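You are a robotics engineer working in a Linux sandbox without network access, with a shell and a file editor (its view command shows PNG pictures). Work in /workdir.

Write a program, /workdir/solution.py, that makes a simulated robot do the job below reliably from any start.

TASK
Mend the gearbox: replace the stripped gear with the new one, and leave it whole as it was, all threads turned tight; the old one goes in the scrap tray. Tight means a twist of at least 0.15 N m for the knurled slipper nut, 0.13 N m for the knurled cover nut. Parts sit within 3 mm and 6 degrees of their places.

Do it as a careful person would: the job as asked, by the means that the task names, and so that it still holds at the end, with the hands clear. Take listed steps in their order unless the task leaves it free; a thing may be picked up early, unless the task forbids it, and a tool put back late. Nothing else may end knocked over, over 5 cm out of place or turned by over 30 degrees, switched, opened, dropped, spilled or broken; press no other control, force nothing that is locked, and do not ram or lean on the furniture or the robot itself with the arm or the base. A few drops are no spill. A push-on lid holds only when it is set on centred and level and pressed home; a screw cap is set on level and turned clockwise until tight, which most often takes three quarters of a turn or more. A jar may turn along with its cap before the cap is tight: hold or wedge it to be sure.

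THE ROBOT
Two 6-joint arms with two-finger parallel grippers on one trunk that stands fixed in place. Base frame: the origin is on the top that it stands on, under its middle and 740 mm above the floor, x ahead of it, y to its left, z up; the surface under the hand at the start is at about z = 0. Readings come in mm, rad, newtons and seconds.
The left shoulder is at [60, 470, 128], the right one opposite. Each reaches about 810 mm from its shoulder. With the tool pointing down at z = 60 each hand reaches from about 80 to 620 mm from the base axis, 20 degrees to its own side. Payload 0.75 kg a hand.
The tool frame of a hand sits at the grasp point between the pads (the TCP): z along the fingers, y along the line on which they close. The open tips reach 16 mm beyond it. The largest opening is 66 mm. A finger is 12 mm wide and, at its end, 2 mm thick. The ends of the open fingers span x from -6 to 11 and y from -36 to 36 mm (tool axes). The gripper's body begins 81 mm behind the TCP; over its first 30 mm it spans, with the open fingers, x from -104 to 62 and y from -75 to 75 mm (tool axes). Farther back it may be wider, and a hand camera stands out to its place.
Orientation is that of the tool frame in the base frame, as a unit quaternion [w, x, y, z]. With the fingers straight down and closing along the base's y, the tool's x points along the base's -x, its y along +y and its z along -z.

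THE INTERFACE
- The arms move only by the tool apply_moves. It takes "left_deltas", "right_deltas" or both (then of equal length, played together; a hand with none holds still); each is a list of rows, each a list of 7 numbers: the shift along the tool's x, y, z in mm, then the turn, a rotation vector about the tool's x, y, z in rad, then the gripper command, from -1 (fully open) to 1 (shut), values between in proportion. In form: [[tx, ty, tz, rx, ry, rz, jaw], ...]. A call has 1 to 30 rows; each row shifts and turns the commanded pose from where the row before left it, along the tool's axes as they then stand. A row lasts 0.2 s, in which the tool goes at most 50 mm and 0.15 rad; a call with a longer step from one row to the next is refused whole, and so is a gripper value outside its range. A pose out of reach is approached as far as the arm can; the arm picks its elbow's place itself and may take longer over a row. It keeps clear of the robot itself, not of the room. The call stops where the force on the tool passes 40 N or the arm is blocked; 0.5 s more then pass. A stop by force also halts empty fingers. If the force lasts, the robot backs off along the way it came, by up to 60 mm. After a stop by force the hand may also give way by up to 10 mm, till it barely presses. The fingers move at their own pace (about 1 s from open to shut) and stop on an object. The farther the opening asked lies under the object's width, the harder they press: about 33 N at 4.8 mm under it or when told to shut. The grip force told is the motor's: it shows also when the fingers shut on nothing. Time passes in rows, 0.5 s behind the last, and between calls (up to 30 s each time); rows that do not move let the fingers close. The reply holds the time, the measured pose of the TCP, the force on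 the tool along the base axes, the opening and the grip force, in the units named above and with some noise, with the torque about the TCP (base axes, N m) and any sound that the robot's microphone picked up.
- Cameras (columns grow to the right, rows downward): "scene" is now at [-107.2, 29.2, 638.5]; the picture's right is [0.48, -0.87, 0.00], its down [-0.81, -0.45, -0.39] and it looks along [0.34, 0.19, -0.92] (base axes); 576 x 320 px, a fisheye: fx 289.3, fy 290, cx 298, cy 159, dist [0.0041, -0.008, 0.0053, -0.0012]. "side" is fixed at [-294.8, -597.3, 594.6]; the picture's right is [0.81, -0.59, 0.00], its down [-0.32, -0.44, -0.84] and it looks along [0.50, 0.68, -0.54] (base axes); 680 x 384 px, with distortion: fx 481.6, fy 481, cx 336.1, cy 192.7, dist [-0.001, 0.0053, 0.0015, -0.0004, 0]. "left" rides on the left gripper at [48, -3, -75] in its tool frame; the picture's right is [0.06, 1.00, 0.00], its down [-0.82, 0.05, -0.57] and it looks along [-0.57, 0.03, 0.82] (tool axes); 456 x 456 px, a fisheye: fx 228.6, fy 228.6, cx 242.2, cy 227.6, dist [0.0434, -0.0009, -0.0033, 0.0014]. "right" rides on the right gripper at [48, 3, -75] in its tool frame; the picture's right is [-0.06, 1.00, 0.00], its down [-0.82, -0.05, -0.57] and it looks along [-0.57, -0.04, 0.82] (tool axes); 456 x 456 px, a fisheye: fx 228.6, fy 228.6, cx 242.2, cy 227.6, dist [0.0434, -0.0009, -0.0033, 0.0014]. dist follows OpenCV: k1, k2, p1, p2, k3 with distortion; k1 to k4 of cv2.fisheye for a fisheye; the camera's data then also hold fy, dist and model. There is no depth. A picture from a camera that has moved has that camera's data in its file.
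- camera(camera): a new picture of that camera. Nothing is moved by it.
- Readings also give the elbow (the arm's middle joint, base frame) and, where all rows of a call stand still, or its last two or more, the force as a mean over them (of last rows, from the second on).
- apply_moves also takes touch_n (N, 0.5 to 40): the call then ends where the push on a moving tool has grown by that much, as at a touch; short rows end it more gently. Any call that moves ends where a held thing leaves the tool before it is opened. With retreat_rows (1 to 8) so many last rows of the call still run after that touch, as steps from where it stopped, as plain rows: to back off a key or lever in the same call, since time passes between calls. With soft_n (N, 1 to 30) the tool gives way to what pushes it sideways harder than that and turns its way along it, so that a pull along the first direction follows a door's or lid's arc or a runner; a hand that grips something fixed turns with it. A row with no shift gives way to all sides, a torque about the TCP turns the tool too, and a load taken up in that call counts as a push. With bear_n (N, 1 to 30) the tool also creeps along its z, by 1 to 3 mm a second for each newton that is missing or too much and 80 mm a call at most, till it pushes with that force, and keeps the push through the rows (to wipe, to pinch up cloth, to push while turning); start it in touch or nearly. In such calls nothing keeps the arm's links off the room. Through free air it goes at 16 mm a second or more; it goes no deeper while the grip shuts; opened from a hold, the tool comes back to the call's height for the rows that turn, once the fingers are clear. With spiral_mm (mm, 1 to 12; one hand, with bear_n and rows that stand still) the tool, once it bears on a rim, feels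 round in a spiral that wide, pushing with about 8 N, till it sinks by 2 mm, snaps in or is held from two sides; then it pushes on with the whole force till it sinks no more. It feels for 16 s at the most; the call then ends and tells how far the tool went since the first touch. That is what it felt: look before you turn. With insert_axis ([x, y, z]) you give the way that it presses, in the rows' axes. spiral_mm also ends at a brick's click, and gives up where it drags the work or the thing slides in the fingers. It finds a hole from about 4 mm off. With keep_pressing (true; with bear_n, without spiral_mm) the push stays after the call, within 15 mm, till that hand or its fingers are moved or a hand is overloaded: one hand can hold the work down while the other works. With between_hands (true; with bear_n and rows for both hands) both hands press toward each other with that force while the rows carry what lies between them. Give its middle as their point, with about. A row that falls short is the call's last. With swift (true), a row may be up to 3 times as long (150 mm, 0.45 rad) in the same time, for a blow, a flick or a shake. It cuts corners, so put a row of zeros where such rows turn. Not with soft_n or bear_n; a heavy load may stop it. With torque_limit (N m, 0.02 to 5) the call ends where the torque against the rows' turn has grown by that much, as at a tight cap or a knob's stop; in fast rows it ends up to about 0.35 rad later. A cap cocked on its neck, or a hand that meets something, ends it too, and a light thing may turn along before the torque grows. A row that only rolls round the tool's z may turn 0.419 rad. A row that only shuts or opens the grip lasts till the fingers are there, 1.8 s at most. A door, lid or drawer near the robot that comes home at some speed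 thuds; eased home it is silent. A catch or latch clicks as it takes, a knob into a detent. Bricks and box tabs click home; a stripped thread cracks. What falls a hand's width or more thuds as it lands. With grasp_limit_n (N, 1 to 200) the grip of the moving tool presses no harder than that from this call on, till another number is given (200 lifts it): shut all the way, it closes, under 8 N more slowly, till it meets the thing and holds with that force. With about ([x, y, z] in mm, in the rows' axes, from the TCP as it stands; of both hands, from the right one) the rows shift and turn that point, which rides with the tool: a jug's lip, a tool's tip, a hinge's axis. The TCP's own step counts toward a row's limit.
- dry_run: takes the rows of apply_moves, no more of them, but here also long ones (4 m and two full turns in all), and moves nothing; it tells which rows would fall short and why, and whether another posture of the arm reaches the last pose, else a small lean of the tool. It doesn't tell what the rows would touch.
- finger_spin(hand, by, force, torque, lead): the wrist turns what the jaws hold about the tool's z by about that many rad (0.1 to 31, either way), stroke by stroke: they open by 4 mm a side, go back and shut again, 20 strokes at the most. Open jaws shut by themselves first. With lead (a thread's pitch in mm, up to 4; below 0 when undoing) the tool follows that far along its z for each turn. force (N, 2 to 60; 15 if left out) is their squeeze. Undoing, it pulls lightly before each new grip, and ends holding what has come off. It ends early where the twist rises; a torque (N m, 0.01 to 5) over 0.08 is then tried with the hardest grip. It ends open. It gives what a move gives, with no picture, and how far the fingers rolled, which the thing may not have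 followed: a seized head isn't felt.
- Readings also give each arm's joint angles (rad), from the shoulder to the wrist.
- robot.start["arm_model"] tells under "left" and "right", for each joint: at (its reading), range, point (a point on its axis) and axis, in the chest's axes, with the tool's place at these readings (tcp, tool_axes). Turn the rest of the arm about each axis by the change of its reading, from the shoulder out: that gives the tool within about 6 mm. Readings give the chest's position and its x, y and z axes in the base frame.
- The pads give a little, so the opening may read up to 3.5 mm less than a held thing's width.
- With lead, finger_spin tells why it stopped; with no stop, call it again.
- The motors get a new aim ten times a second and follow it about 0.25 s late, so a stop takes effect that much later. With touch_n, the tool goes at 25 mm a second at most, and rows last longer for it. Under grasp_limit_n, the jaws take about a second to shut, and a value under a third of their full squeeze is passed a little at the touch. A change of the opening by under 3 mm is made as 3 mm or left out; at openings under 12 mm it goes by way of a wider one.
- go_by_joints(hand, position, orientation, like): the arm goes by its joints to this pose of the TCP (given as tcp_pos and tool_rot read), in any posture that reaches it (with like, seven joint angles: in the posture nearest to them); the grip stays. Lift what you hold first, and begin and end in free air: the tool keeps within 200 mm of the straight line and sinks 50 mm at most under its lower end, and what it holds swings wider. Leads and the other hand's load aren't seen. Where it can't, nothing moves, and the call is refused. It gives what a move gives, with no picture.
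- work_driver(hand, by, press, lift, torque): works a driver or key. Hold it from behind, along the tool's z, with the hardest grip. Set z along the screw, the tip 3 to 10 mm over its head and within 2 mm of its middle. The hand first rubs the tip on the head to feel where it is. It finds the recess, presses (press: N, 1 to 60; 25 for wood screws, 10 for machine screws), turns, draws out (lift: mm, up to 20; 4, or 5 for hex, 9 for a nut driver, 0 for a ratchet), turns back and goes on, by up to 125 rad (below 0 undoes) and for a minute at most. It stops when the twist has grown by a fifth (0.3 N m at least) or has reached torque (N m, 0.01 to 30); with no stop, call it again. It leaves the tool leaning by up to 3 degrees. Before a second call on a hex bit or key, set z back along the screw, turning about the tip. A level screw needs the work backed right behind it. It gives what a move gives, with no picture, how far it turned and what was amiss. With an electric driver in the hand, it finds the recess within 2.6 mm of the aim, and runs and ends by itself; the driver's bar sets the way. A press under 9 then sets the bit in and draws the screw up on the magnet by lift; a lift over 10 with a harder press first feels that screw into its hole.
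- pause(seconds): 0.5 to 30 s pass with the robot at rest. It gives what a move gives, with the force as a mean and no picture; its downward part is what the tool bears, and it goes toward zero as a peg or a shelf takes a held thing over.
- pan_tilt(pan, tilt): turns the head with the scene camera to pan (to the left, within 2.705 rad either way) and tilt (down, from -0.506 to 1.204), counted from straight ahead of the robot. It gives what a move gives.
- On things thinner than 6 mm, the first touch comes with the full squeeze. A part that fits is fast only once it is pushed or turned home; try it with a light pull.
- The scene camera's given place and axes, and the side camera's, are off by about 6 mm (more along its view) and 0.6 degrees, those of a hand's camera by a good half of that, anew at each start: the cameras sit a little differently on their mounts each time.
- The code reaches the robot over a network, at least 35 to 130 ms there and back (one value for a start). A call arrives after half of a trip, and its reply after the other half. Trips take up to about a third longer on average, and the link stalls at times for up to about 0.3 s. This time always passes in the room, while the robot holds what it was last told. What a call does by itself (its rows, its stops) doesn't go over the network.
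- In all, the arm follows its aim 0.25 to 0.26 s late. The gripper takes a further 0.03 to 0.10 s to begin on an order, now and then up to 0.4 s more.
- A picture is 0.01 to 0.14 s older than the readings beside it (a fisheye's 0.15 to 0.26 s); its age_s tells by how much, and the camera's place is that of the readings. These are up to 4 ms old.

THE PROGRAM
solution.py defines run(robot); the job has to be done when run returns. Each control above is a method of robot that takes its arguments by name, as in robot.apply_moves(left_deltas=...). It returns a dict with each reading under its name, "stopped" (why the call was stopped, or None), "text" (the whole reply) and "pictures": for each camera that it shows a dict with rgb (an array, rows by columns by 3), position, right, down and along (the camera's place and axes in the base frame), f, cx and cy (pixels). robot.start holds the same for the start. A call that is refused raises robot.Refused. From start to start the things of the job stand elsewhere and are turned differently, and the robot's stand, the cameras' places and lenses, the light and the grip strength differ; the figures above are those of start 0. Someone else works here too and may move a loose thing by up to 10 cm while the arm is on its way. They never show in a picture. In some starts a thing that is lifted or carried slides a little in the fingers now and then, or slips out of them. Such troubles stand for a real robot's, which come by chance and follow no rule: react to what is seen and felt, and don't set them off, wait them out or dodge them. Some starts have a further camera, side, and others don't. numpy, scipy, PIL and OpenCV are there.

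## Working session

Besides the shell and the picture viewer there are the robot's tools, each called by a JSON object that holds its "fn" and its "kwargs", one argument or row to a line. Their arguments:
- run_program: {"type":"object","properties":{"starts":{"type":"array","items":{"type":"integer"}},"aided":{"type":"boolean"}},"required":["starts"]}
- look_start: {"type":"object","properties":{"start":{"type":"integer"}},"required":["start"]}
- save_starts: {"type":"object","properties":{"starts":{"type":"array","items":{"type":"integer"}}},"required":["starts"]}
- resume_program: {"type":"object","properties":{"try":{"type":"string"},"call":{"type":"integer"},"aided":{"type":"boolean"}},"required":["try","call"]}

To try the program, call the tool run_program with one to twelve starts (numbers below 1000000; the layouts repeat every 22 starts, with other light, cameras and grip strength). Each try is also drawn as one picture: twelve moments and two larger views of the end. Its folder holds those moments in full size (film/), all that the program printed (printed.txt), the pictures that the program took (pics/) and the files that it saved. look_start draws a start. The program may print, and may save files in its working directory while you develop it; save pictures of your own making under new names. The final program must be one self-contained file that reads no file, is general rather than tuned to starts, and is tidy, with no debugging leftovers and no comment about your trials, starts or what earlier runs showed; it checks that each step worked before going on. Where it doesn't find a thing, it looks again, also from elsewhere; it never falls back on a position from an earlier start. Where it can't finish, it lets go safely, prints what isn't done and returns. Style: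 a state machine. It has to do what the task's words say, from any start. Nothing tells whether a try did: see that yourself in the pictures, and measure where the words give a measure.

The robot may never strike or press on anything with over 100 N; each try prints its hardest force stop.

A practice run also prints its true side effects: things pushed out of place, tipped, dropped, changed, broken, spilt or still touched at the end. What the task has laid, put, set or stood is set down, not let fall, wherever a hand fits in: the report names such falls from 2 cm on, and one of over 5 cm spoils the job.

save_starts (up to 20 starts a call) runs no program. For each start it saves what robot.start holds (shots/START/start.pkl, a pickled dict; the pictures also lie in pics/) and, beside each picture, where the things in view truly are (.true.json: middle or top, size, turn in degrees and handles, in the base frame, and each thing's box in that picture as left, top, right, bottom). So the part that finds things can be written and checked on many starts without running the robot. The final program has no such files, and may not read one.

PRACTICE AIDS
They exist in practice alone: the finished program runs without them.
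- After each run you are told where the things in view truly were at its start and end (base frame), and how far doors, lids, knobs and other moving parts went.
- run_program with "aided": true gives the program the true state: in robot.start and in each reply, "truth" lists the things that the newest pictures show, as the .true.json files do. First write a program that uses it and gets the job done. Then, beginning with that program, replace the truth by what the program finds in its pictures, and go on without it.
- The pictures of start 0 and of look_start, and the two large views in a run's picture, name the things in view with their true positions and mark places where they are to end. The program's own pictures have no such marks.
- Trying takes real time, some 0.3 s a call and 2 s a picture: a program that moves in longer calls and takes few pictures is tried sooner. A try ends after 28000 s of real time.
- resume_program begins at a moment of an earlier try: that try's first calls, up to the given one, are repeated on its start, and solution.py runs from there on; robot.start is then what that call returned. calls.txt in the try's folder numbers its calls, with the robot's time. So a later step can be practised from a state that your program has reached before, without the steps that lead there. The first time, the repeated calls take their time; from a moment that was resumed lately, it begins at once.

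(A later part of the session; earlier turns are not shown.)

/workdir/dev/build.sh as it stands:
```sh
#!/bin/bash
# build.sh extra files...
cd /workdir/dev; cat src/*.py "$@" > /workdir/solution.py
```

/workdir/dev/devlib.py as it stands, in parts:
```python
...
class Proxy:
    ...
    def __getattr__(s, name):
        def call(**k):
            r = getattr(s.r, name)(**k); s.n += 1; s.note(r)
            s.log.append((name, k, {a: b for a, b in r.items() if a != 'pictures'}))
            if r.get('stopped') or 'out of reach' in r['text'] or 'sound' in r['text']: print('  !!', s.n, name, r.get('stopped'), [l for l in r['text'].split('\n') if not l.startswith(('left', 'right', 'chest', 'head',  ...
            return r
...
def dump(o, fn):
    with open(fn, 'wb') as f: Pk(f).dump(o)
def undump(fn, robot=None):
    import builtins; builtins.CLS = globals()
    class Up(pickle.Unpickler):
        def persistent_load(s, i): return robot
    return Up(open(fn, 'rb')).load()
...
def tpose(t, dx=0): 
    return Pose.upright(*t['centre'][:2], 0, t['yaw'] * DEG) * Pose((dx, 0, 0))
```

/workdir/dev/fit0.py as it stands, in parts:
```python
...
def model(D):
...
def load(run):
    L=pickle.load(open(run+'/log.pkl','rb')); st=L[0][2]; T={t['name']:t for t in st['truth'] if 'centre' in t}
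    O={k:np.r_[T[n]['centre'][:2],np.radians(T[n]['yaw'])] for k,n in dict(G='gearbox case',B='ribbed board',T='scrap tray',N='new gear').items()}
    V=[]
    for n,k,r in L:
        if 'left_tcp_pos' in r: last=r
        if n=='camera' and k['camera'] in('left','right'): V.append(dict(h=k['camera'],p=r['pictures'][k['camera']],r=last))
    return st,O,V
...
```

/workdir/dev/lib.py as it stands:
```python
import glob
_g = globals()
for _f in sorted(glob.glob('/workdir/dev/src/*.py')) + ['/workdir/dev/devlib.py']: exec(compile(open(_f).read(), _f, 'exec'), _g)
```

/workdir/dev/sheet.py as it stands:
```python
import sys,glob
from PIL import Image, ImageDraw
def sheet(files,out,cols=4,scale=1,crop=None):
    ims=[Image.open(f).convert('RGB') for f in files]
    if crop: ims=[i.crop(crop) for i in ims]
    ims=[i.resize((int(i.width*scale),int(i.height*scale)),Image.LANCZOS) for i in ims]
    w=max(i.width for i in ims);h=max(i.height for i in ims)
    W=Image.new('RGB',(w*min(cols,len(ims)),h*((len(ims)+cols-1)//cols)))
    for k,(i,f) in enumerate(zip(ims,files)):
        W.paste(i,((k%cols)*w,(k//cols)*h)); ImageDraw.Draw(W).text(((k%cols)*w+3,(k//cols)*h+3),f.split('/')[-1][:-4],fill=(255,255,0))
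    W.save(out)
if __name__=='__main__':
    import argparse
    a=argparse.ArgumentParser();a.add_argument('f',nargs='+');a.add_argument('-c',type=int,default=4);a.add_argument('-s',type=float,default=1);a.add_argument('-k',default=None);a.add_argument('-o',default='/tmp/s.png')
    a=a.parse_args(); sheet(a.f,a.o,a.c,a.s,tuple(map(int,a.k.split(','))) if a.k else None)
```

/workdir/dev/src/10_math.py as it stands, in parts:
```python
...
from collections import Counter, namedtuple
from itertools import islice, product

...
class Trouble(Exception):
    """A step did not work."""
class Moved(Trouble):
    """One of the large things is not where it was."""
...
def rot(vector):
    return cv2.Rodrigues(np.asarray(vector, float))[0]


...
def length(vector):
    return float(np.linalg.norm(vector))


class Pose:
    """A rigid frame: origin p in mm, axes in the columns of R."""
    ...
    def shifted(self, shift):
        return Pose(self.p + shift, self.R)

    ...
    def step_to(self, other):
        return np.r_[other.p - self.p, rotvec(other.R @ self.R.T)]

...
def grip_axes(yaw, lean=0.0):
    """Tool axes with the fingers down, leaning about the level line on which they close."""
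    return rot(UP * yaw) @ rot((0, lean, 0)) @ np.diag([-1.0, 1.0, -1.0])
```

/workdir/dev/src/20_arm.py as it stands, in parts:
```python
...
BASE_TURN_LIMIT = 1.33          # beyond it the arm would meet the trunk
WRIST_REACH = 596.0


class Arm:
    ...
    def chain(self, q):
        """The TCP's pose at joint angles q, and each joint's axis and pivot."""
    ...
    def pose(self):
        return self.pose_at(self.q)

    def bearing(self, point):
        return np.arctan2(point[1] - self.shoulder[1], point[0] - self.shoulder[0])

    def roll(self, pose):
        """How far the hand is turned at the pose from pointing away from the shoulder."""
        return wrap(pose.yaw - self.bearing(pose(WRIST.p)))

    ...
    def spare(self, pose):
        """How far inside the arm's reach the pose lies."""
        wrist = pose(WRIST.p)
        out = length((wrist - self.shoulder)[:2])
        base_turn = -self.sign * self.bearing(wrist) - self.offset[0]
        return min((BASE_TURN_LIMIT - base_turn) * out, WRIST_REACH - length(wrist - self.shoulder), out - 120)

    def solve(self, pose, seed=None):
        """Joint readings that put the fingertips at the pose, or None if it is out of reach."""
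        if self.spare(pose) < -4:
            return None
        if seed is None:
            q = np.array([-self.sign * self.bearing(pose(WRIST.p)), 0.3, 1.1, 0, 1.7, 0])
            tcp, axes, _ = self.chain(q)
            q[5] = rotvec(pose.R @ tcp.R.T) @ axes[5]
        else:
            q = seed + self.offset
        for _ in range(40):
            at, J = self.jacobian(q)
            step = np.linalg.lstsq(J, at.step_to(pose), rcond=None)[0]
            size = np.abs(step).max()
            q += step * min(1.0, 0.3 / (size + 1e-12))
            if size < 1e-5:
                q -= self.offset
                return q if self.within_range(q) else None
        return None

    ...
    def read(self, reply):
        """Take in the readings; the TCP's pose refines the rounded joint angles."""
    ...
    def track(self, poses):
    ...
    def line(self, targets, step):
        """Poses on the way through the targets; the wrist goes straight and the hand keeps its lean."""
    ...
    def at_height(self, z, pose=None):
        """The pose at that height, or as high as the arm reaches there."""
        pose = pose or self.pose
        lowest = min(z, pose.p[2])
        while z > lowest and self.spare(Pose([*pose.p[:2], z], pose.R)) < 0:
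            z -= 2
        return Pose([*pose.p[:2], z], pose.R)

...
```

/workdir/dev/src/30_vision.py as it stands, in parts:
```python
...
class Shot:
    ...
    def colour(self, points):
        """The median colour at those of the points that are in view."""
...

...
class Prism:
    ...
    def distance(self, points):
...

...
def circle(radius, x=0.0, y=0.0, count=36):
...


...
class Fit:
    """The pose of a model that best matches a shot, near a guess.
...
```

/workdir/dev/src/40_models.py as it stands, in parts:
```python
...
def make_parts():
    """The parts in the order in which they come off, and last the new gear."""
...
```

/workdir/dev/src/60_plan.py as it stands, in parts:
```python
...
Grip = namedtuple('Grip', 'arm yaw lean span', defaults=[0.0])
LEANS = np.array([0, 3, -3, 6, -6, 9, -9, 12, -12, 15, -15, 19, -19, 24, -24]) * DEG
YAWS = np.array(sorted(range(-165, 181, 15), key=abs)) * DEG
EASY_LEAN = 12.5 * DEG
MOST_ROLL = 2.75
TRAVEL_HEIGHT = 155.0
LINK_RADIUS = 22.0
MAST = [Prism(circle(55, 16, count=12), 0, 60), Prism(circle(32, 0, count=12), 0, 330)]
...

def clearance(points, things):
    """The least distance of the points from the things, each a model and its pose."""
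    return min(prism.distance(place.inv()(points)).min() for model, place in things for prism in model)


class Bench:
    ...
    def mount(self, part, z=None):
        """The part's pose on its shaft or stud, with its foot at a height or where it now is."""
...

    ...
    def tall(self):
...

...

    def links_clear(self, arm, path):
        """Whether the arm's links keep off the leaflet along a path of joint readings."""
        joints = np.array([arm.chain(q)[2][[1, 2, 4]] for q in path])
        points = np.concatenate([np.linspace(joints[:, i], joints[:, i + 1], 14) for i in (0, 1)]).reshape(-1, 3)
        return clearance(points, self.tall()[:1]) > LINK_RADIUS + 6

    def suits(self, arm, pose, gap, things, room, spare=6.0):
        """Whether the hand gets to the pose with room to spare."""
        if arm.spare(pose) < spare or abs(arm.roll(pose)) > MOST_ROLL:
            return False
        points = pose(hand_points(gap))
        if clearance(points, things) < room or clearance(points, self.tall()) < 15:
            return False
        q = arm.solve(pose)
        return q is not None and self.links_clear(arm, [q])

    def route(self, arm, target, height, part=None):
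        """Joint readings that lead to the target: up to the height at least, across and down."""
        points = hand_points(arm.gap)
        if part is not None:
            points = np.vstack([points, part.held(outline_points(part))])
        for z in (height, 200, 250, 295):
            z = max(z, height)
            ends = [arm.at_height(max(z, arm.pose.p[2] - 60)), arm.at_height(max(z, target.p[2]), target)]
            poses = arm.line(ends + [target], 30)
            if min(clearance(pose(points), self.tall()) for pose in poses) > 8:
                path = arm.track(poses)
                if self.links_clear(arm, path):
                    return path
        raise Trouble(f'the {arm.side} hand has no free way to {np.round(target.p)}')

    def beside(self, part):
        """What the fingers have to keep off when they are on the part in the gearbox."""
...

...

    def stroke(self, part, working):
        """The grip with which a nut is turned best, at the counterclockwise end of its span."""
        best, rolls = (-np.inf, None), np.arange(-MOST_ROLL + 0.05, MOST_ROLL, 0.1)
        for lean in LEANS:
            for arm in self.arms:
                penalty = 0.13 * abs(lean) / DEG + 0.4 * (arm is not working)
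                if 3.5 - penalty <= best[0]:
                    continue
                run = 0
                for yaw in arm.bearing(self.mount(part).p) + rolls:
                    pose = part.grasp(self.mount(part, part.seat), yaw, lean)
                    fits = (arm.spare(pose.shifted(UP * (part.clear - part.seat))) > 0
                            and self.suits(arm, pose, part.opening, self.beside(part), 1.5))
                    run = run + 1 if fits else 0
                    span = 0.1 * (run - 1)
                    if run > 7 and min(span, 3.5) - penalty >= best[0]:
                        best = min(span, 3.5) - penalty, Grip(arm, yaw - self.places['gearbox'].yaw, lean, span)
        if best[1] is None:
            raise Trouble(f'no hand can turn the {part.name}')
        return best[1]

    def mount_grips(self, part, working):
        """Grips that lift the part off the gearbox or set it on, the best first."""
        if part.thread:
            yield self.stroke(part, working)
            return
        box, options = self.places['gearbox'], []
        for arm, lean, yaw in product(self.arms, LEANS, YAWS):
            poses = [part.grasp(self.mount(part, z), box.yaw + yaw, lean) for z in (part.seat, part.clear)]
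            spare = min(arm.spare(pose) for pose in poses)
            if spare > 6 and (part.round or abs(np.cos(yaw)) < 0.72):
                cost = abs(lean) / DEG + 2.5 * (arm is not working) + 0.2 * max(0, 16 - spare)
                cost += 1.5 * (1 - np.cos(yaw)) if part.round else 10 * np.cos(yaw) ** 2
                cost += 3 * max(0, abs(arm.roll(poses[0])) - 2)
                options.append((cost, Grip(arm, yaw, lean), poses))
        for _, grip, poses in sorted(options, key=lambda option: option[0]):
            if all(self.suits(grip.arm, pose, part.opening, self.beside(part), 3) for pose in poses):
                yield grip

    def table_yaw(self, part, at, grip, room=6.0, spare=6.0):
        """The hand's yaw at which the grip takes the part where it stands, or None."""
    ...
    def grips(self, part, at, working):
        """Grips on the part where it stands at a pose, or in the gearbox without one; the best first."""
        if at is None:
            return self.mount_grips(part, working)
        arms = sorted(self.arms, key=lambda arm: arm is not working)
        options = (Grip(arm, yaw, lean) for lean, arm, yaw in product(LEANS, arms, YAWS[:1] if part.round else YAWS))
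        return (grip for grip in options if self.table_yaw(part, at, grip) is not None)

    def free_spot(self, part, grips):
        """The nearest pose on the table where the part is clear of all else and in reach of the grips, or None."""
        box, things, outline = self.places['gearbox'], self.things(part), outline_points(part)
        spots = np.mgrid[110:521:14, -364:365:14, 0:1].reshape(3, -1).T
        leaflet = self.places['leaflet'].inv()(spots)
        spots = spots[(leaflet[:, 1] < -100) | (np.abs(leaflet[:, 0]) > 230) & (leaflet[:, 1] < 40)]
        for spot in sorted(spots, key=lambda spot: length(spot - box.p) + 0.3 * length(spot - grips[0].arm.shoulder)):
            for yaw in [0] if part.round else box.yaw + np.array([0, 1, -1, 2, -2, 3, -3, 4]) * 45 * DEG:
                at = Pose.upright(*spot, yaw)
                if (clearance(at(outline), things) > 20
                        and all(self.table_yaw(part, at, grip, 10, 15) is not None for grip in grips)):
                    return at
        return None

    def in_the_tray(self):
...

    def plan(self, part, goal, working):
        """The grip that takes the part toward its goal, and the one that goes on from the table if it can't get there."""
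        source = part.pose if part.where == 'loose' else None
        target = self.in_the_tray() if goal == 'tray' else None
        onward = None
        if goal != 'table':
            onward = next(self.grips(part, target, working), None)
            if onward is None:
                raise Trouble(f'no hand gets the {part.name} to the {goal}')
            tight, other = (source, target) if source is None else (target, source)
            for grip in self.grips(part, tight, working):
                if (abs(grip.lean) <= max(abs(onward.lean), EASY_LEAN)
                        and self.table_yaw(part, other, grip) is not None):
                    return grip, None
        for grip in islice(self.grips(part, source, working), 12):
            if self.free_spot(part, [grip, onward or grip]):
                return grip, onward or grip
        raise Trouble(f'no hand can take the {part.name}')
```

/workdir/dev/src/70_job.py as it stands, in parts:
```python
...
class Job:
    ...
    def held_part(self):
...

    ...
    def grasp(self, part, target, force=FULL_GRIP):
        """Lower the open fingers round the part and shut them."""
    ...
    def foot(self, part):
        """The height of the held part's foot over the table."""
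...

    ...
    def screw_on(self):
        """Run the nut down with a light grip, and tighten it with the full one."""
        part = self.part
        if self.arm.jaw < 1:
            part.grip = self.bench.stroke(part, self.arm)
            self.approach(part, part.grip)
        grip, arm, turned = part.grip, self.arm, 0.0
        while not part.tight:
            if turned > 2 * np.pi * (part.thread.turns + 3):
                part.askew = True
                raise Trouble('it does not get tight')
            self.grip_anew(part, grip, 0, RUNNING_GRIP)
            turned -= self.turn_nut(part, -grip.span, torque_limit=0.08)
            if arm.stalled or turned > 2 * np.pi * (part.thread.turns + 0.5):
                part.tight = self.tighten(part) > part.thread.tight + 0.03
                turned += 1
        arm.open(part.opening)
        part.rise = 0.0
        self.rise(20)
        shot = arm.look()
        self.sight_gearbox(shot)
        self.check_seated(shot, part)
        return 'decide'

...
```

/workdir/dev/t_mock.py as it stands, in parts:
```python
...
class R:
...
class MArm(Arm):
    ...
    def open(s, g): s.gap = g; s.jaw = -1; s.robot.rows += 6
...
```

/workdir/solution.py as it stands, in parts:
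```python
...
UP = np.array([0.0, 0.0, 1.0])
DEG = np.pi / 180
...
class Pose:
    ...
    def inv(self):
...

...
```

```bash
cd /workdir/dev; python - <<'E'
def sub(fn, a, b):
    s = open(fn).read(); assert s.count(a) == 1, (fn, a); open(fn, 'w').write(s.replace(a, b))
f = 'src/60_plan.py'
sub(f, "19, -19, 24, -24]) * DEG", "19, -19, 24, -24, 29, -29, 35, -35]) * DEG")
sub(f, "EASY_LEAN = 12.5 * DEG\n", "")
sub(f, '''def clearance(points, things):
    """The least distance of the points from the things, each a model and its pose."""
    return min(prism.distance(place.inv()(points)).min() for model, place in things for prism in model)
''', '''def distances(points, things):
    """How far each point is from the nearest of the things, each a model and its pose."""
    return np.min([prism.distance(place.inv()(points)) for model, place in things for prism in model], 0)


def clearance(points, things):
    return distances(points, things).min()
''')
sub(f, """        for spot in sorted(spots, key""", """        spots = spots[distances(spots + UP, things) > 20 + min(part.radius, 33)]
        for spot in sorted(spots, key""")
s = open(f).read(); a = s.index("    def plan(")
s = s[:a] + '''    def plan(self, part, goal, working):
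        """The grip that takes the part toward its goal and, if it has to stop on the table, the one that goes on."""
        source = part.pose if part.where == 'loose' else None
        target = self.in_the_tray() if goal == 'tray' else None
        if goal == 'table':
            pairs = ((grip, grip) for grip in self.grips(part, source, working))
        else:
            first, second = (source, target) if source is None else (target, source)
            for grip in self.grips(part, first, working):
                if self.table_yaw(part, second, grip) is not None:
                    return grip, None
            pairs = product(*(islice(self.grips(part, at, working), 8) for at in (source, target)))
        for pair in pairs:
            if self.free_spot(part, pair):
                return pair
        raise Trouble('no hand can take it there')
'''
open(f, 'w').write(s)
E
export OMP_NUM_THREADS=1 OPENBLAS_NUM_THREADS=1; (timeout 550 python t_mock.py 13 1 2 3 4 5 6 7 8 9 > /tmp/m1.txt 2>&1 &) ; timeout 550 python t_mock.py 10 11 12 14 15 16 17 18 19 20; sleep 15; cat /tmp/m1.txt
```

```text
survey (all): the left hand cannot reach [286.  13. 224.]
survey (all): the left hand cannot reach [286.  13. 224.]
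survey (all): the left hand cannot reach [286.  13. 224.]
survey (all): the left hand cannot reach [286.  13. 224.]
survey (all): the left hand cannot reach [286.  13. 224.]
Not done: the stripped gear is not in the scrap tray.
Not done: the new gear is not in place.
10  | 0s 0pics near 999 cpu 0
survey (all): the right hand cannot reach [ 372. -139.  227.]
survey (all): the right hand cannot reach [ 372. -139.  227.]
survey (all): the right hand cannot reach [ 372. -139.  227.]
survey (all): the right hand cannot reach [ 372. -139.  227.]
survey (all): the right hand cannot reach [ 372. -139.  227.]
Not done: the stripped gear is not in the scrap tray.
Not done: the new gear is not in place.
11  | 282s 75pics near 83 cpu 2
survey (all): the left hand cannot reach [286.  13. 224.]
survey (all): the left hand cannot reach [286.  13. 224.]
survey (all): the left hand cannot reach [286.  13. 224.]
survey (all): the left hand cannot reach [286.  13. 224.]
survey (all): the left hand cannot reach [286.  13. 224.]
Not done: the stripped gear is not in the scrap tray.
Not done: the new gear is not in place.
12  | 0s 0pics near 999 cpu 0
pick up (cover nut): no hand can take it there
pick up (cover nut): no hand can take it there
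pick up (cover nut): no hand can take it there
pick up (cover nut): no hand can take it there
pick up (cover nut): no hand can take it there
Not done: the cover nut is not tight.
14 (180,-84) l0/-90(264,336)(222,154) l0/0(264,154) l0/0(264,196) l6/0(362,364) r3/30(250,-56) r3/30(201,-241) l0/0 r3/30 l3/0 l0/0 l0/0 l0/137[5.4] l0/-90 | 1225s 124pics near 9 cpu 195
15 (208,-98) l0/90(250,224)(222,294) l0/30(278,294) l0/30(320,266) l0/30(250,336) l0/30(376,266) r6/60(181,-259) l0/30 l0/30 l0/30 l0/30 l0/30 l0/179[5.4] l0/90 r6/148[2.1] | 1631s 162pics near 16 cpu 7
16 (194,-84) l3/90(250,126)(278,14) l3/60(278,196) l3/60(278,238) l3/60(292,294) l3/60(292,364) r9/45(141,-206) l3/60 l3/60 l3/60 l3/60 l3/60 l-3/-31[2.3] l3/90 r-12/0[0.0](292,42) r-12/0[0.0](194,-84) r0/298[5.4] | 1668s 169pics near 16 cpu 36
17 (180,-112) r12/45(278,-182)(222,126) r12/45(222,-252) r12/45(138,-98) r12/45(362,-168) r12/45(222,-308) r12/45(141,-224) l9/45 r12/45 r12/45 r12/45 r12/45 l12/135[2.0] r12/45 r-6/295[2.3] | 1792s 182pics near 12 cpu 62
pick up (cover nut): no hand can take it there
pick up (cover nut): no hand can take it there
pick up (cover nut): no hand can take it there
pick up (cover nut): no hand can take it there
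pick up (cover nut): no hand can take it there
Not done: the cover nut is not tight.
18 (222,-126) l3/90(250,98)(278,224) l3/45(278,280) l3/45(278,154) l3/45(292,336) l6/45(446,364) r6/45(165,-236) l3/45 l6/45 l3/45 l3/45 l3/45 l-6/-36[2.3] l3/90 | 1377s 143pics near 8 cpu 120
survey (all): the left hand cannot reach [347.  46. 224.]
survey (all): the left hand cannot reach [347.  46. 224.]
survey (all): the left hand cannot reach [347.  46. 224.]
survey (all): the left hand cannot reach [347.  46. 224.]
survey (all): the left hand cannot reach [347.  46. 224.]
Not done: the stripped gear is not in the scrap tray.
Not done: the new gear is not in place.
19  | 0s 0pics near 999 cpu 0
20 (208,-126) l6/90(236,98)(250,168) l6/45(236,224) l6/45(236,266) l6/45(236,322) l6/45(306,322) r6/30(135,-202) l6/45 l6/45 l6/45 l6/45 l6/45 l9/131[2.2] l6/90 r3/0[0.0](292,14) r0/281[5.4] | 1627s 164pics near 15 cpu 12
13 (362,-154) r-12/-90(516,-210)(334,-112) r-3/-60(320,-70) r-6/-45(390,-182) r-6/-45(320,-182) r-3/-45(306,-336) l29/-15(436,178) r-6/-45 r-3/-45 r-6/-45 r-6/-45 r-3/-60 r-6/12[2.8] r-12/-90 r-9/-35[1.0] | 2022s 214pics near 16 cpu 7
pick up (cover nut): no hand can take it there
pick up (cover nut): no hand can take it there
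pick up (cover nut): no hand can take it there
pick up (cover nut): no hand can take it there
pick up (cover nut): no hand can take it there
Not done: the cover nut is not tight.
1 (236,-84) l0/90(264,238)(222,308) l0/0(278,308) l0/0(208,350) l0/0(334,308) l0/0(264,364) r3/30(180,-191) l0/0 l0/0 l0/0 l0/0 l0/0 l0/185[5.4] l0/90 | 1223s 124pics near 16 cpu 88
2 (236,-84) r3/90(362,-182)(166,-140) r-3/-60(236,-126) r-3/-60(278,-42) r-3/-60(138,-182) r-3/-60(110,-322) r-3/-60(221,-237) l-3/-30 r-3/-60 r-3/-60 r-3/-60 r-3/-60 r-3/346[2.1] r3/90 r9/153[1.6] | 1876s 194pics near 15 cpu 7
3 (180,-126) l0/90(236,238)(222,168) l0/15(222,308) l0/15(264,294) l0/15(320,280) l0/15(222,364) r3/60(135,-229) l0/15 l0/15 l0/15 l0/15 l0/15 l0/181[5.4] l0/90 r-3/332[2.2] | 1604s 160pics near 16 cpu 6
4 (264,-154) r0/90(306,-210)(278,-112) r0/-60(292,-70) r0/-60(292,-28) r0/-60(110,-336) r0/-60(222,-364) r0/-60(193,-251) l-6/-30 r0/-60 r0/-60 r0/-60 r0/-60 r0/343[5.4] r0/90 r-3/344[2.6] | 1566s 155pics near 15 cpu 7
unscrew (cover nut): the right hand has no free way to [364. -18. 152.]
unscrew (cover nut): the right hand has no free way to [364. -18. 152.]
unscrew (cover nut): the right hand has no free way to [364. -18. 152.]
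unscrew (cover nut): the right hand has no free way to [364. -18. 152.]
unscrew (cover nut): the right hand has no free way to [364. -18. 152.]
Not done: the stripped gear is not in the scrap tray.
Not done: the cover nut is not tight.
Not done: the new gear is not in place.
5  | 99s 20pics near 45 cpu 3
6 (278,154) l3/90(362,364)(264,-0) l0/0(222,-28) l0/0(278,196) l0/0(278,56) l0/0(292,252) r-9/-120(199,-212) l0/0 l0/0 l0/0 l0/0 l0/0 l0/203[5.4] l3/90 l-9/-25[0.8] | 2101s 220pics near 16 cpu 19
survey (all): the right hand has no free way to [359. -79. 168.]
survey (all): the right hand has no free way to [359. -79. 168.]
survey (all): the right hand has no free way to [359. -79. 168.]
survey (all): the right hand has no free way to [359. -79. 168.]
survey (all): the right hand has no free way to [359. -79. 168.]
Not done: the stripped gear is not in the scrap tray.
Not done: the new gear is not in place.
7  | 339s 90pics near 41 cpu 3
8 (236,-112) r9/90(278,-168)(264,-238) r6/90(180,-308) r6/90(236,-70) r6/90(250,-14) l-6/-45(194,140) r-9/-60(161,-203) l-6/-45 l-6/-45 l-6/-45 r6/90 r6/90 r12/152[2.0] r9/90 r9/124[1.1] | 2098s 218pics near 15 cpu 8
9 (194,-70) r12/90(236,-196)(180,140) l-9/-45(222,126) l-9/-45(138,154) l-9/-45(236,-0) l-9/-45(278,126) r-15/-60(109,-202) l-9/-45 l-9/-45 l-9/-45 l-9/-45 l-9/-45 l15/185[1.9] r12/90 r19/111[0.8] | 2309s 245pics near 15 cpu 6
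```

```bash
cd /workdir/dev; python - <<'E'
import json,glob,pickle,numpy as np
known={'gearbox case','new gear','stripped gear','friction disc','pressure plate','slipper spring','spring collar','knurled slipper nut','clutch cover','knurled cover nut','scrap tray','ribbed board','leaflet'}
for i in range(22):
    T = {t['name']: t for f in glob.glob(f'/workdir/shots/{i}/pics/*.true.json') for t in json.load(open(f))['things'] if 'centre' in t}
    o=[f"{n}{[int(v) for v in t['centre']]}" for n,t in T.items() if n not in known and abs(t['centre'][1])<520]
    if o: print(i,o)
st=pickle.load(open('/workdir/shots/0/start.pkl','rb')); m=st['arm_model']['left']; print(np.round(m['range'],2).tolist()); print(np.round(m['point']).tolist())
E
python sheet.py /workdir/shots/{5,7,11,13}/pics/000_scene.png $(ls /workdir/shots/{5,7,11,13}/pics/000_side.png 2>/dev/null) -c 2
```

```text
0 ['sensor plug[234, 485, 6]', 'sensor lead[338, 506, 3]']
[[-3.05, 3.05], [-1.82, 1.22], [0.0, 0.0], [0.03, 3.11], [-3.05, 3.05], [-1.83, 2.2], [-3.05, 3.05]]
[[60.0, 470.0, -48.0], [60.0, 470.0, 0.0], [60.0, 470.0, 0.0], [140.0, 370.0, 278.0], [264.0, 215.0, 302.0], [326.0, 137.0, 314.0], [325.0, 139.0, 209.0]]
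```

View /tmp/s.png

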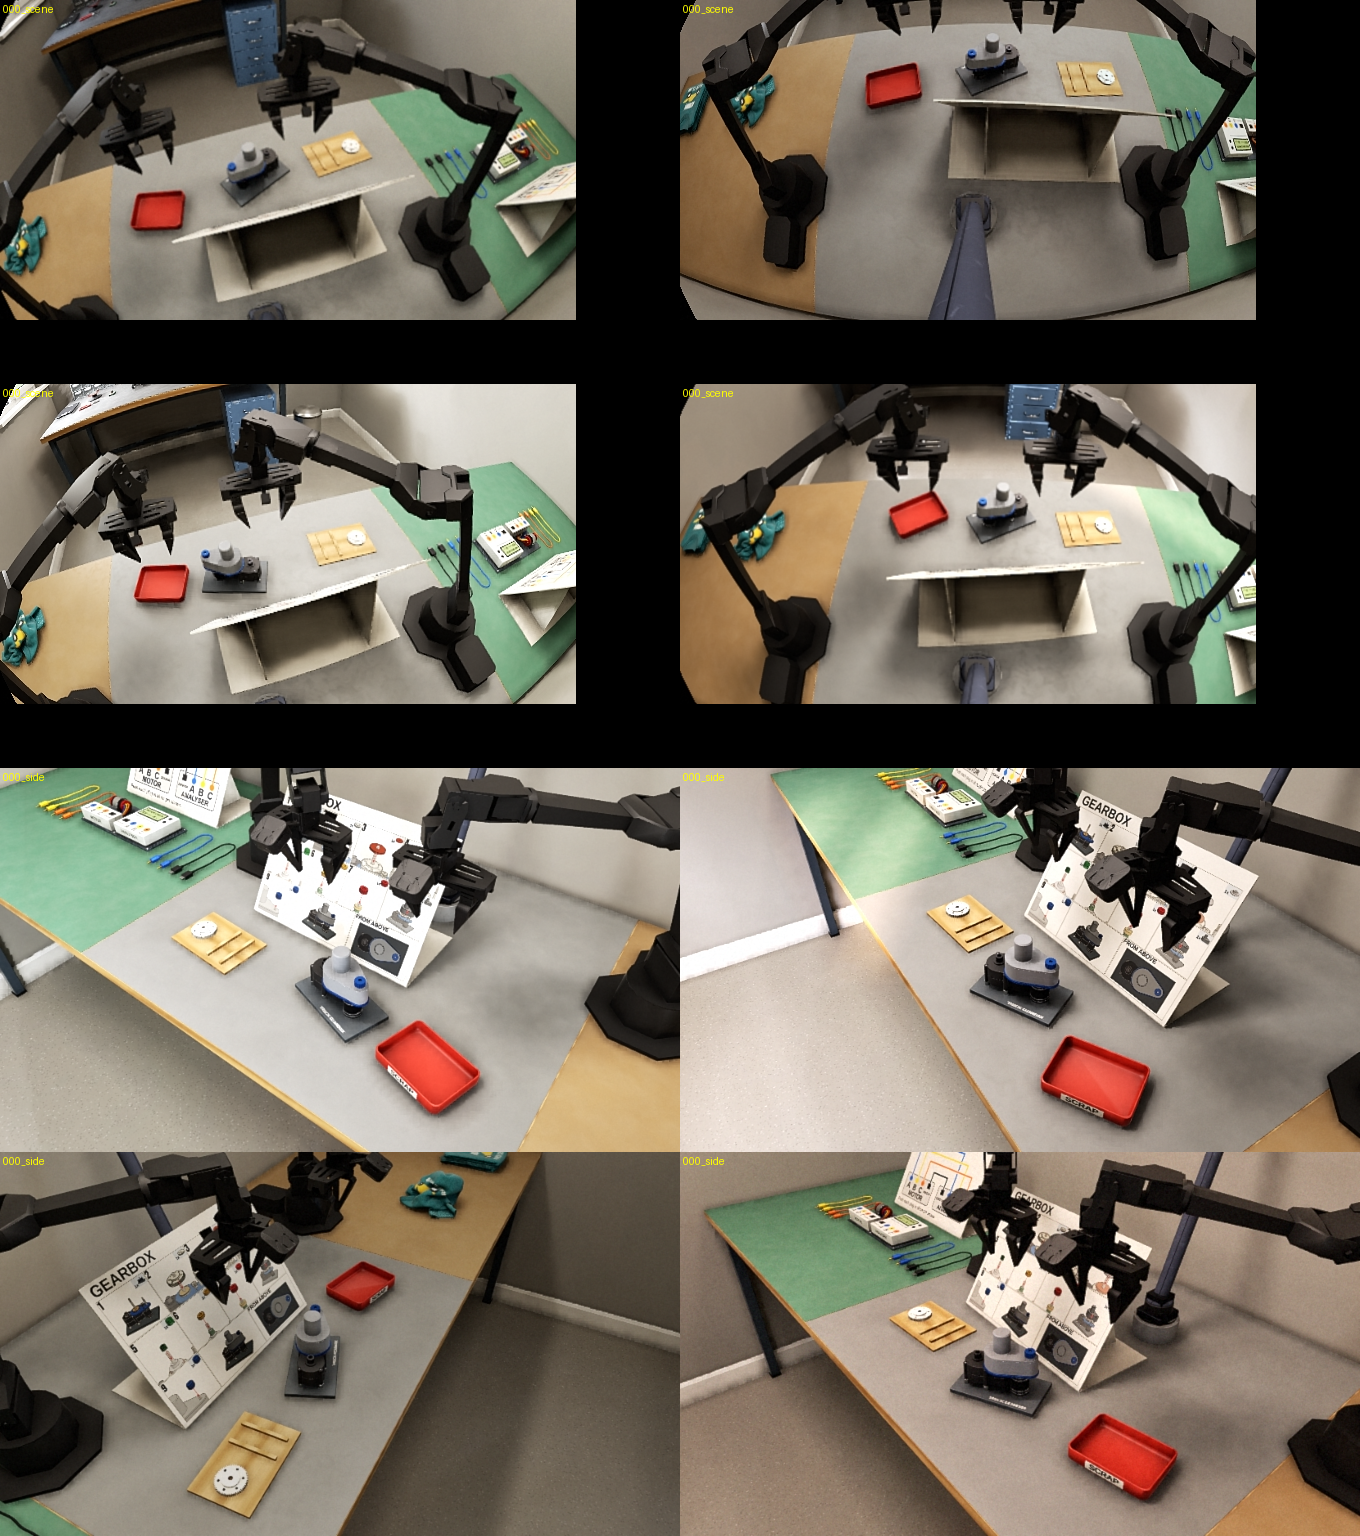

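```bash
cd /workdir/dev; python - <<'E'
def sub(fn, a, b):
    s = open(fn).read(); assert s.count(a) == 1, (fn, a); open(fn, 'w').write(s.replace(a, b))
f = 'src/20_arm.py'
sub(f, "        if self.spare(pose) < -4:\n", "        if self.spare(pose) < -15:\n")
sub(f, "    def bearing(self, point):", '''    def links(self, q):
        """Points along the upper arm, which is cranked at the elbow, and along the forearm."""
        _, axes, (_, shoulder, elbow, _, wrist, _) = self.chain(q + self.offset)
        crank = shoulder + 0.98 * rot(-CRANK * axes[1]) @ (elbow - shoulder)
        return np.vstack([np.linspace(shoulder, crank, 20), np.linspace(elbow, wrist, 14)])

    def bearing(self, point):''')
sub(f, "WRIST_REACH = 596.0\n", "WRIST_REACH = 596.0\nCRANK = 11.3 * DEG\n")
f = 'src/60_plan.py'
sub(f, """        joints = np.array([arm.chain(q)[2][[1, 2, 4]] for q in path])
        points = np.concatenate([np.linspace(joints[:, i], joints[:, i + 1], 14) for i in (0, 1)]).reshape(-1, 3)
        return clearance(points, self.tall()[:1]) > LINK_RADIUS + 6
""", """        return clearance(np.vstack([arm.links(q) for q in path]), self.tall()[:1]) > room
""")
sub(f, "def links_clear(self, arm, path):", "def links_clear(self, arm, path, room):")
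sub(f, "self.links_clear(arm, [q])", "self.links_clear(arm, [q], LINK_RADIUS + 10)")
sub(f, "LINK_RADIUS = 22.0", "LINK_RADIUS = 16.0")
s = open(f).read(); a = s.index("        for z in (height, 200, 250, 295):"); b = s.index("        raise Trouble(f'the {arm.side} hand has no free way")
s = s[:a] + '''        away = self.places['leaflet'].R[:, 1] * -60
        for z, detour in product((height, 200, 250, 295), (False, True)):
            z = max(z, height)
            ends = [arm.at_height(max(z, arm.pose.p[2] - 60)), arm.at_height(max(z, target.p[2]), target)]
            if detour:
                between = (ends[0].p + ends[1].p) / 2 + away
                ends.insert(1, Pose(between, grip_axes(arm.bearing(between) + arm.roll(target))))
            poses = arm.line(ends + [target], 30)
            if min(clearance(pose(points), self.tall()) for pose in poses) > 8:
                with suppress(Trouble):
                    path = arm.track(poses)
                    if self.links_clear(arm, path, LINK_RADIUS + 2):
                        return path
''' + s[b:]
a = s.index("    def stroke("); b = s.index("        box, options = self.places['gearbox'], []")
s = s[:a] + '''    def stroke(self, part, arm, lean):
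        """The grip at the counterclockwise end of the longest span through which the hand can turn a nut."""
        best, run = Grip(arm, 0, lean), 0
        for yaw in arm.bearing(self.mount(part).p) + np.arange(0.05 - MOST_ROLL, MOST_ROLL, 0.1):
            pose = part.grasp(self.mount(part, part.seat), yaw, lean)
            fits = (arm.spare(pose.shifted(UP * (part.clear - part.seat))) > 0
                    and self.suits(arm, pose, part.opening, self.beside(part), 1.5))
            run = run + 1 if fits else 0
            if 0.1 * (run - 1) > best.span:
                best = Grip(arm, yaw - self.places['gearbox'].yaw, lean, 0.1 * (run - 1))
        return best

    def strokes(self, part, working):
        """Grips that turn the nut, the best first: a long span and little lean."""
        def cost(grip):
            return 0.13 * abs(grip.lean) / DEG + 0.4 * (grip.arm is not working) + max(0, 3.5 - grip.span)
        found = []
        for lean in LEANS:
            found += [grip for grip in (self.stroke(part, arm, lean) for arm in self.arms) if grip.span > 0.65]
            found.sort(key=cost)
            while found and cost(found[0]) <= 0.13 * abs(lean) / DEG:
                yield found.pop(0)
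        yield from found

    def mount_grips(self, part, working):
        """Grips that lift the part off the gearbox or set it on, the best first."""
''' + s[b:]
s = s.replace("""            return self.mount_grips(part, working)
""", """            return (self.strokes if part.thread else self.mount_grips)(part, working)
""")
open(f, 'w').write(s)
sub('src/10_math.py', "from itertools", "from contextlib import suppress\nfrom itertools")
sub('src/70_job.py', "self.bench.stroke(part, self.arm)", "self.bench.plan(part, 'table', self.arm)[0]")
E
export OMP_NUM_THREADS=1 OPENBLAS_NUM_THREADS=1; (timeout 550 python t_mock.py 13 1 2 3 4 5 6 7 8 9 0 > /tmp/m1.txt 2>&1 &) ; timeout 550 python t_mock.py 10 11 12 14 15 16 17 18 19 20 21; sleep 15; cat /tmp/m1.txt
```

```text
10 (166,-154) r0/90(236,-154)(152,-196) r0/30(138,-252) r0/30(124,-294) r0/30(292,0) r0/30(306,-336) r0/30(216,-298) l0/15 r0/30 r0/30 r0/30 r0/30 r0/289[5.4] r0/90 r0/284[5.4] | 1446s 140pics near 16 cpu 8
11 (320,112) l-19/-105(292,168)(488,84) l-12/-120(222,168) r-12/0(320,-112) r-12/0(460,-70) r-12/0(362,-140) l-12/-120(420,199) r-12/0 r-12/0 r-12/0 r-12/0 l-12/-120 l-15/-71[2.0] l-19/-105 l0/32[5.4] | 1591s 163pics near 15 cpu 9
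12 (250,-266) r0/-90(180,-364)(264,-308) r0/60(306,-322) r0/60(236,-182) r0/60(264,-364) r0/60(362,-322) r0/60(158,-236) l0/15 r0/60 r0/60 r0/60 r0/60 r0/325[5.4] r0/-90 r0/324[5.4] | 1456s 140pics near 16 cpu 9
14 (180,-84) l0/-90(264,336)(222,154) l0/0(264,154) l0/0(264,196) l6/0(362,364) r3/30(250,-56) r3/30(201,-241) l0/0 r3/30 l3/0 l0/0 l0/0 l0/137[5.4] l0/-90 r0/283[5.4] | 1458s 140pics near 9 cpu 76
15 (208,-98) l0/90(250,224)(222,294) l0/30(278,294) l0/30(320,266) l0/30(250,336) l0/30(376,266) r6/60(181,-259) l0/30 l0/30 l0/30 l0/30 l0/30 l0/179[5.4] l0/90 r6/148[2.1] | 1631s 162pics near 16 cpu 9
16 (194,-84) l3/90(250,126)(278,14) l3/60(278,196) l3/60(278,238) l3/60(292,294) l3/60(292,364) r9/45(141,-206) l3/60 l3/60 l3/60 l3/60 l3/60 l3/147[2.3] l3/90 r0/298[5.4] | 1611s 159pics near 21 cpu 7
17 (166,-98) r12/45(278,-182)(222,126) r12/45(208,-98) r12/45(222,-252) r12/45(362,-168) r12/45(264,-280) r12/45(141,-224) l9/45 r12/45 r12/45 r12/45 r12/45 l12/135[2.0] r12/45 r6/118[2.3] | 1804s 182pics near 15 cpu 76
18 (222,-126) l3/90(250,98)(292,168) l3/45(278,224) l3/45(278,266) l3/45(292,336) l6/45(446,364) r6/45(165,-236) l3/45 l6/45 l3/45 l3/45 l3/45 l6/141[2.3] l3/90 r0/290[5.4] | 1621s 159pics near 8 cpu 14
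19 (222,-98) r0/90(278,-224)(180,-126) r0/-45(264,-84) r0/-45(222,-140) r0/-45(278,-28) r0/-45(278,-140) r0/-45(145,-249) l0/15 r0/-45 r0/-45 r0/-45 r0/-45 r0/352[5.4] r0/90 r9/177[2.3] | 1640s 159pics near 17 cpu 8
20 (208,-126) l6/90(236,98)(250,168) l6/45(236,224) l6/45(236,266) l6/45(236,322) l6/45(306,322) r6/30(135,-202) l6/45 l6/45 l6/45 l6/45 l6/45 l9/131[2.2] l6/90 r0/281[5.4] | 1596s 159pics near 15 cpu 9
21 (278,-126) r0/90(278,-210)(222,-280) r0/15(264,-294) r0/15(180,-98) r0/15(124,-322) r0/15(222,-336) r0/15(156,-211) l0/0 r0/15 r0/15 r0/15 r0/15 r0/279[5.4] r0/90 r0/274[5.4] | 1462s 140pics near 18 cpu 7
13 (362,-154) r-12/-90(516,-210)(334,-112) r-3/-60(320,-70) r-6/-45(390,-182) r-6/-45(320,-182) r-3/-45(306,-336) l29/-15(436,178) r-6/-45 r-3/-45 r-6/-45 r-6/-45 r-3/-60 r-6/12[2.8] r-12/-90 r-9/-35[1.0] | 2022s 214pics near 16 cpu 8
1 (236,-84) l0/90(264,238)(222,308) l0/0(278,308) l0/0(208,350) l0/0(334,308) l0/0(264,364) r3/30(180,-191) l0/0 l0/0 l0/0 l0/0 l0/0 l0/185[5.4] l0/90 r0/331[5.4] | 1456s 140pics near 16 cpu 7
2 (236,-84) r3/90(362,-182)(152,126) l-3/-30(222,126) l-3/-30(180,154) l-3/-30(278,-14) l-3/-30(264,168) r-3/-60(221,-237) l-3/-30 l-3/-30 l-3/-30 l-3/-30 l-3/-30 l3/200[2.5] r3/90 r9/153[1.6] | 1808s 188pics near 20 cpu 8
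3 (194,-112) l0/90(236,238)(222,168) l0/15(222,308) l0/15(264,294) l0/15(320,280) l0/15(222,364) r3/60(135,-229) l0/15 l0/15 l0/15 l0/15 l0/15 l0/181[5.4] l0/90 r3/148[2.2] | 1609s 160pics near 9 cpu 7
4 (264,-140) r0/90(306,-196)(292,-70) r0/-60(292,-28) r0/-60(292,-112) r0/-60(110,-336) r0/-60(306,-308) r0/-60(193,-251) l-6/-30 r0/-60 r0/-60 r0/-60 r0/-60 r0/343[5.4] r0/90 r3/184[2.6] | 1564s 155pics near 16 cpu 8
5 (348,-182) r-3/-90(516,-238)(404,-196) r0/0(320,-154) r0/0(306,-196) r0/0(292,-364) r0/0(516,-322) l-24/-165(362,215) r0/0 r0/0 r0/0 r0/0 r0/0 r0/91[5.4] r-3/-90 r-3/28[3.0] | 1535s 151pics near 16 cpu 9
6 (278,154) l3/90(362,364)(264,-0) l0/0(222,-28) l0/0(278,196) l0/0(278,56) l0/0(292,252) r-9/-120(199,-212) l0/0 l0/0 l0/0 l0/0 l0/0 l0/203[5.4] l3/90 l-9/-25[0.8] | 2101s 220pics near 16 cpu 22
7 (390,70) r-6/-75(334,-196)(446,-168) r-6/0(488,-154) r-6/0(432,-210) r-6/0(488,-210) r-6/-15(488,-280) l24/-15(354,211) r-6/-15 r-6/-15 r-6/0 r-6/0 r-6/0 r-6/4[2.0] r-6/-75 l-12/-116[2.0] | 1812s 187pics near 41 cpu 10
8 (236,-112) r9/90(278,-168)(264,-238) r6/90(180,-308) r6/90(236,-70) r6/90(250,-14) l-6/-45(194,140) r-9/-60(161,-203) l-6/-45 l-6/-45 l-6/-45 r6/90 r6/90 r12/152[2.0] r9/90 r9/124[1.1] | 2098s 218pics near 15 cpu 10
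9 (194,-70) r12/90(236,-196)(180,140) l-9/-45(222,126) l-9/-45(138,154) l-9/-45(236,-0) l-9/-45(278,126) r-15/-60(109,-202) l-9/-45 l-9/-45 l-9/-45 l-9/-45 l-9/-45 l15/185[1.9] r12/90 r19/111[0.8] | 2309s 245pics near 15 cpu 7
0 (194,-112) l3/90(236,266)(208,154) l-3/-30(208,336) l-3/-30(138,350) l-3/-30(264,336) l-3/-30(320,308) r-9/-60(100,-227) l-3/-30 l-3/-30 l-3/-30 l-3/-30 l-3/-30 l3/181[2.5] l3/90 r6/144[2.0] | 1749s 179pics near 15 cpu 11
```

```bash
cd /workdir/dev; ls /workdir/runs/030_start21/pics | head -5; head -5 /workdir/runs/030_start21/calls.txt | cut -c1-200; df -h /workdir | tail -1
cat > harness.py <<'E'


# ---- development harness
import glob, sys, traceback
TN = {'cover nut': 'knurled cover nut', 'cover': 'clutch cover', 'slipper nut': 'knurled slipper nut', 'collar': 'spring collar', 'spring': 'slipper spring'}
H = type('H', (), dict(fits=[], tag='', job=None, f=None, notes=[]))
def L(*a):
    print(f'{H.robot.n:4d}', *a, file=H.f, flush=True)
def r1(v): return '[' + ' '.join(f'{x:.1f}' for x in np.ravel(v)) + ']'
def tru(name):
    t = H.robot.truth.get(TN.get(name, name))
    return f"T{[round(v) for v in t['centre'][:2]]} y{t['yaw']:.0f} t{t.get('tilt')} z{t.get('foot_top_z')}" if t else ''
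def wrapm(cls, name, after, before=None):
    old = getattr(cls, name)
    def new(s, *a, **k):
        tag, H.tag = H.tag, name; n0 = len(H.fits); b = before(s, *a, **k) if before else None
        try: r = old(s, *a, **k)
        except Exception as e:
            L('    !', name, e, [(f['good'], f['count']) for f in H.fits[n0:]][:8]); raise
        finally: H.tag = tag
        after(s, r, b, H.fits[n0:], *a, **k); return r
    setattr(cls, name, new)
_Fit = Fit.__init__
def _fit(s, shot, model, guess, spread, others=(), reaches=(6, 4, 2.5, 2)):
    _Fit(s, shot, model, guess, spread, others, reaches)
    if hasattr(shot, 'n'): H.fits.append(dict(n=shot.n, side=shot.side, gap=shot.gap, mount=shot.mount, q=shot.q, tag=H.tag, camera=shot.camera, model=model, guess=guess, spread=spread, others=others, reaches=reaches, pose=s.pose, good=s.good, count=s.count, part=H.job.part and H.job.part.name, truth=dict(H.robot.truth)))
Fit.__init__ = _fit
def _look(a, shot, b, fits):
    shot.n, shot.side, shot.gap, shot.mount, shot.q = H.robot.n, a.side, a.gap, a.mount, a.q.copy()
wrapm(Arm, 'look', _look)
gc = lambda fits: ' '.join(f"{f['good']}/{f['count']}" for f in fits)
D6 = np.array([1, 1, 1, 57.3, 57.3, 57.3])
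wrapm(Job, 'sight_gearbox', lambda s, r, b, f, *a: L('    box', gc(f), r1((b.step_to(s.bench.places['gearbox']) * D6)[[0, 1, 5]]), f"z{s.bench.places['gearbox'].p[2]:.1f}", tru('gearbox case')[:18]), lambda s, *a: s.bench.places['gearbox'])
wrapm(Job, 'sight_tray', lambda s, r, b, f, *a: L('    tray', gc(f), r1((b.step_to(s.bench.places['tray']) * D6)[[0, 1, 5]])), lambda s, *a: s.bench.places['tray'])
wrapm(Job, 'sight_loose', lambda s, r, b, f, p, sh: L('    loose', gc(f), r1((b.step_to(p.pose) * D6)[[0, 1, 5]]), r1(p.pose.p), tru(p.name)), lambda s, p, sh: p.pose)
wrapm(Job, 'sight_held', lambda s, r, b, f, sh, p: L('    held', gc(f), r1(b.step_to(p.held)[:3]), r1(p.held.p), f"tilt {f[0]['pose'].tilt / DEG:.1f} gap {s.arm.gap} foot {s.foot(p):.1f}", 'ASKEW' * p.askew, tru(p.name)), lambda s, sh, p: p.held)
wrapm(Job, 'seen_rise', lambda s, r, b, f, sh, p: L('    rise', gc(f), r if r is None else round(r, 1), tru(p.name)))
wrapm(Job, 'turn_nut', lambda s, r, b, f, p, a, **k: L(f'    turn {r:.2f} rise {p.rise:.2f} twist {s.arm.twist:.2f} gap {s.arm.gap} grip {s.arm.reply[s.arm.side + "_finger_force"]}', s.arm.reply[s.arm.side + '_force'], 'stall' * s.arm.stalled))
wrapm(Job, 'grasp', lambda s, r, b, f, p, t, *a: L('    grasp miss', r1((t.step_to(s.arm.pose) * D6)), 'gap', s.arm.gap, s.arm.reply[s.arm.side + '_finger_force']))
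wrapm(Job, 'tighten', lambda s, r, b, f, p: (L('    tighten', round(r, 3)), H.notes.append(f'{p.name} twist {r:.2f}')))
def _press(a, r, b, f, d):
    p = H.job.held_part(); x = ''
    if p: x = f'foot {H.job.foot(p):.1f} off ' + r1((a.pose * p.held).p[:2] - H.job.bench.mount(p).p[:2])
    L(f'    press {d:.1f} -> {r:.1f}', x, a.reply[a.side + '_force'])
wrapm(Arm, 'press', _press)
def _tint(p, r, b, f, shot, pose):
    if p.tint:
        seen = shot.colour(pose(np.c_[circle(0.8 * p.radius, count=16)[0], np.full(16, p.model[0].top)])); t = np.array(p.tint)
        L('      tint', p.name, seen, round(length(seen / seen.sum() - t / t.sum()), 3))
wrapm(Part, 'looks_right', _tint)
wrapm(Survey, 'add', lambda s, r, b, f, a, sh: L('    view', a.side, gc(f), r1(a.offset / DEG)))
wrapm(Survey, 'refine', lambda s, r, b, f: L('    refine', round(r, 2), [r1(a.offset / DEG) for a in s.arms]))
def _state(name):
    old = getattr(Job, name)
    def new(s):
        if name != 'decide':
            p = s.part; L(f'== {name}', p and p.name, f't={H.robot.log[-1][2]["time"]:.0f}')
            if not H.depth:
                s.ck = (name, H.robot.n); os.makedirs('ck', exist_ok=True)
                for a in s.arms: a.reply = {k: v for k, v in a.reply.items() if k != 'pictures'}
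                tr_, s.trouble = s.trouble, (Moved('x') if isinstance(s.trouble, Moved) else None)
                dump(s, f'ck/{H.robot.n:04d}_{name}.pkl'); s.trouble = tr_
        H.depth += 1
        try: return old(s)
        except Trouble as e: L('  TROUBLE', e); raise
        finally:
            H.depth -= 1; p = s.part
            if name in ('unscrew', 'take_off', 'pick_up') and p.grip: L('    grip', p.grip.arm.side, r1([p.grip.yaw / DEG, p.grip.lean / DEG, p.grip.span]), 'onward', bool(p.onward))
            if name == 'survey' and H.robot.truth:
                for k, n, dx in (('gearbox', 'gearbox case', 3), ('board', 'ribbed board', 0), ('tray', 'scrap tray', 0), ('leaflet', 'leaflet', 0)):
                    if n in H.robot.truth and k in s.bench.places: L('   ', k, r1((tpose(H.robot.truth[n], dx).step_to(s.bench.places[k]) * D6)[[0, 1, 5]]))
            if name != 'decide':
                dump(H.fits, 'fits.pkl')
                if name in STOP_AFTER or (name, p and p.name) in STOP_AFTER: raise SystemExit
    setattr(Job, name, new)
STOP_AFTER = ()
for _n in 'survey look_round decide unscrew take_off set_down find pick_up put_on screw_on inspect finish recover give_up'.split(): _state(_n)
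def run(robot):
    H.robot = robot = Proxy(robot); H.f = open('log.txt', 'w'); H.depth = 0; state = 'survey'; t0 = time.process_time()
    if robot.start['time'] > 0:
        H.job = job = undump(RESUME, robot); state, robot.n = job.ck
        for a in job.arms: a.read(robot.start)
        fresh = {p.name: p for p in make_parts()}
        for p in job.parts:
            for k in ('model', 'width', 'pinch', 'face', 'seat', 'tint', 'gates', 'thread'): setattr(p, k, getattr(fresh[p.name], k))
    else: H.job = job = Job(robot)
    try: job.run(state)
    except SystemExit: pass
    except Exception: print(traceback.format_exc()[-900:]); L(traceback.format_exc())
    pickle.dump(robot.log[1:], open('calls.pkl', 'wb'))
    print('END', robot.n, 'calls', round(robot.log[-1][2]['time']), 's, cpu', round(time.process_time() - t0), H.notes)
E
sed -i "s/if r.get('stopped') or 'out of reach' in r\['text'\] or 'sound' in r\['text'\]: print(/if r.get('stopped') or 'out of reach' in r['text'] or 'sound' in r['text']: L(/" devlib.py
./build.sh devlib.py harness.py; cd ..; python -c "import solution"
```

```text
1092_left.json
1092_left.png
1097_right.json
1097_right.png
1099_right.json
1 1.8 s apply_moves
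2 5.2 s apply_moves
3 6.9 s apply_moves
4 9.7 s apply_moves
5 10.5 s apply_moves
/dev/vda        252G  4.0G   78G   5% /
```

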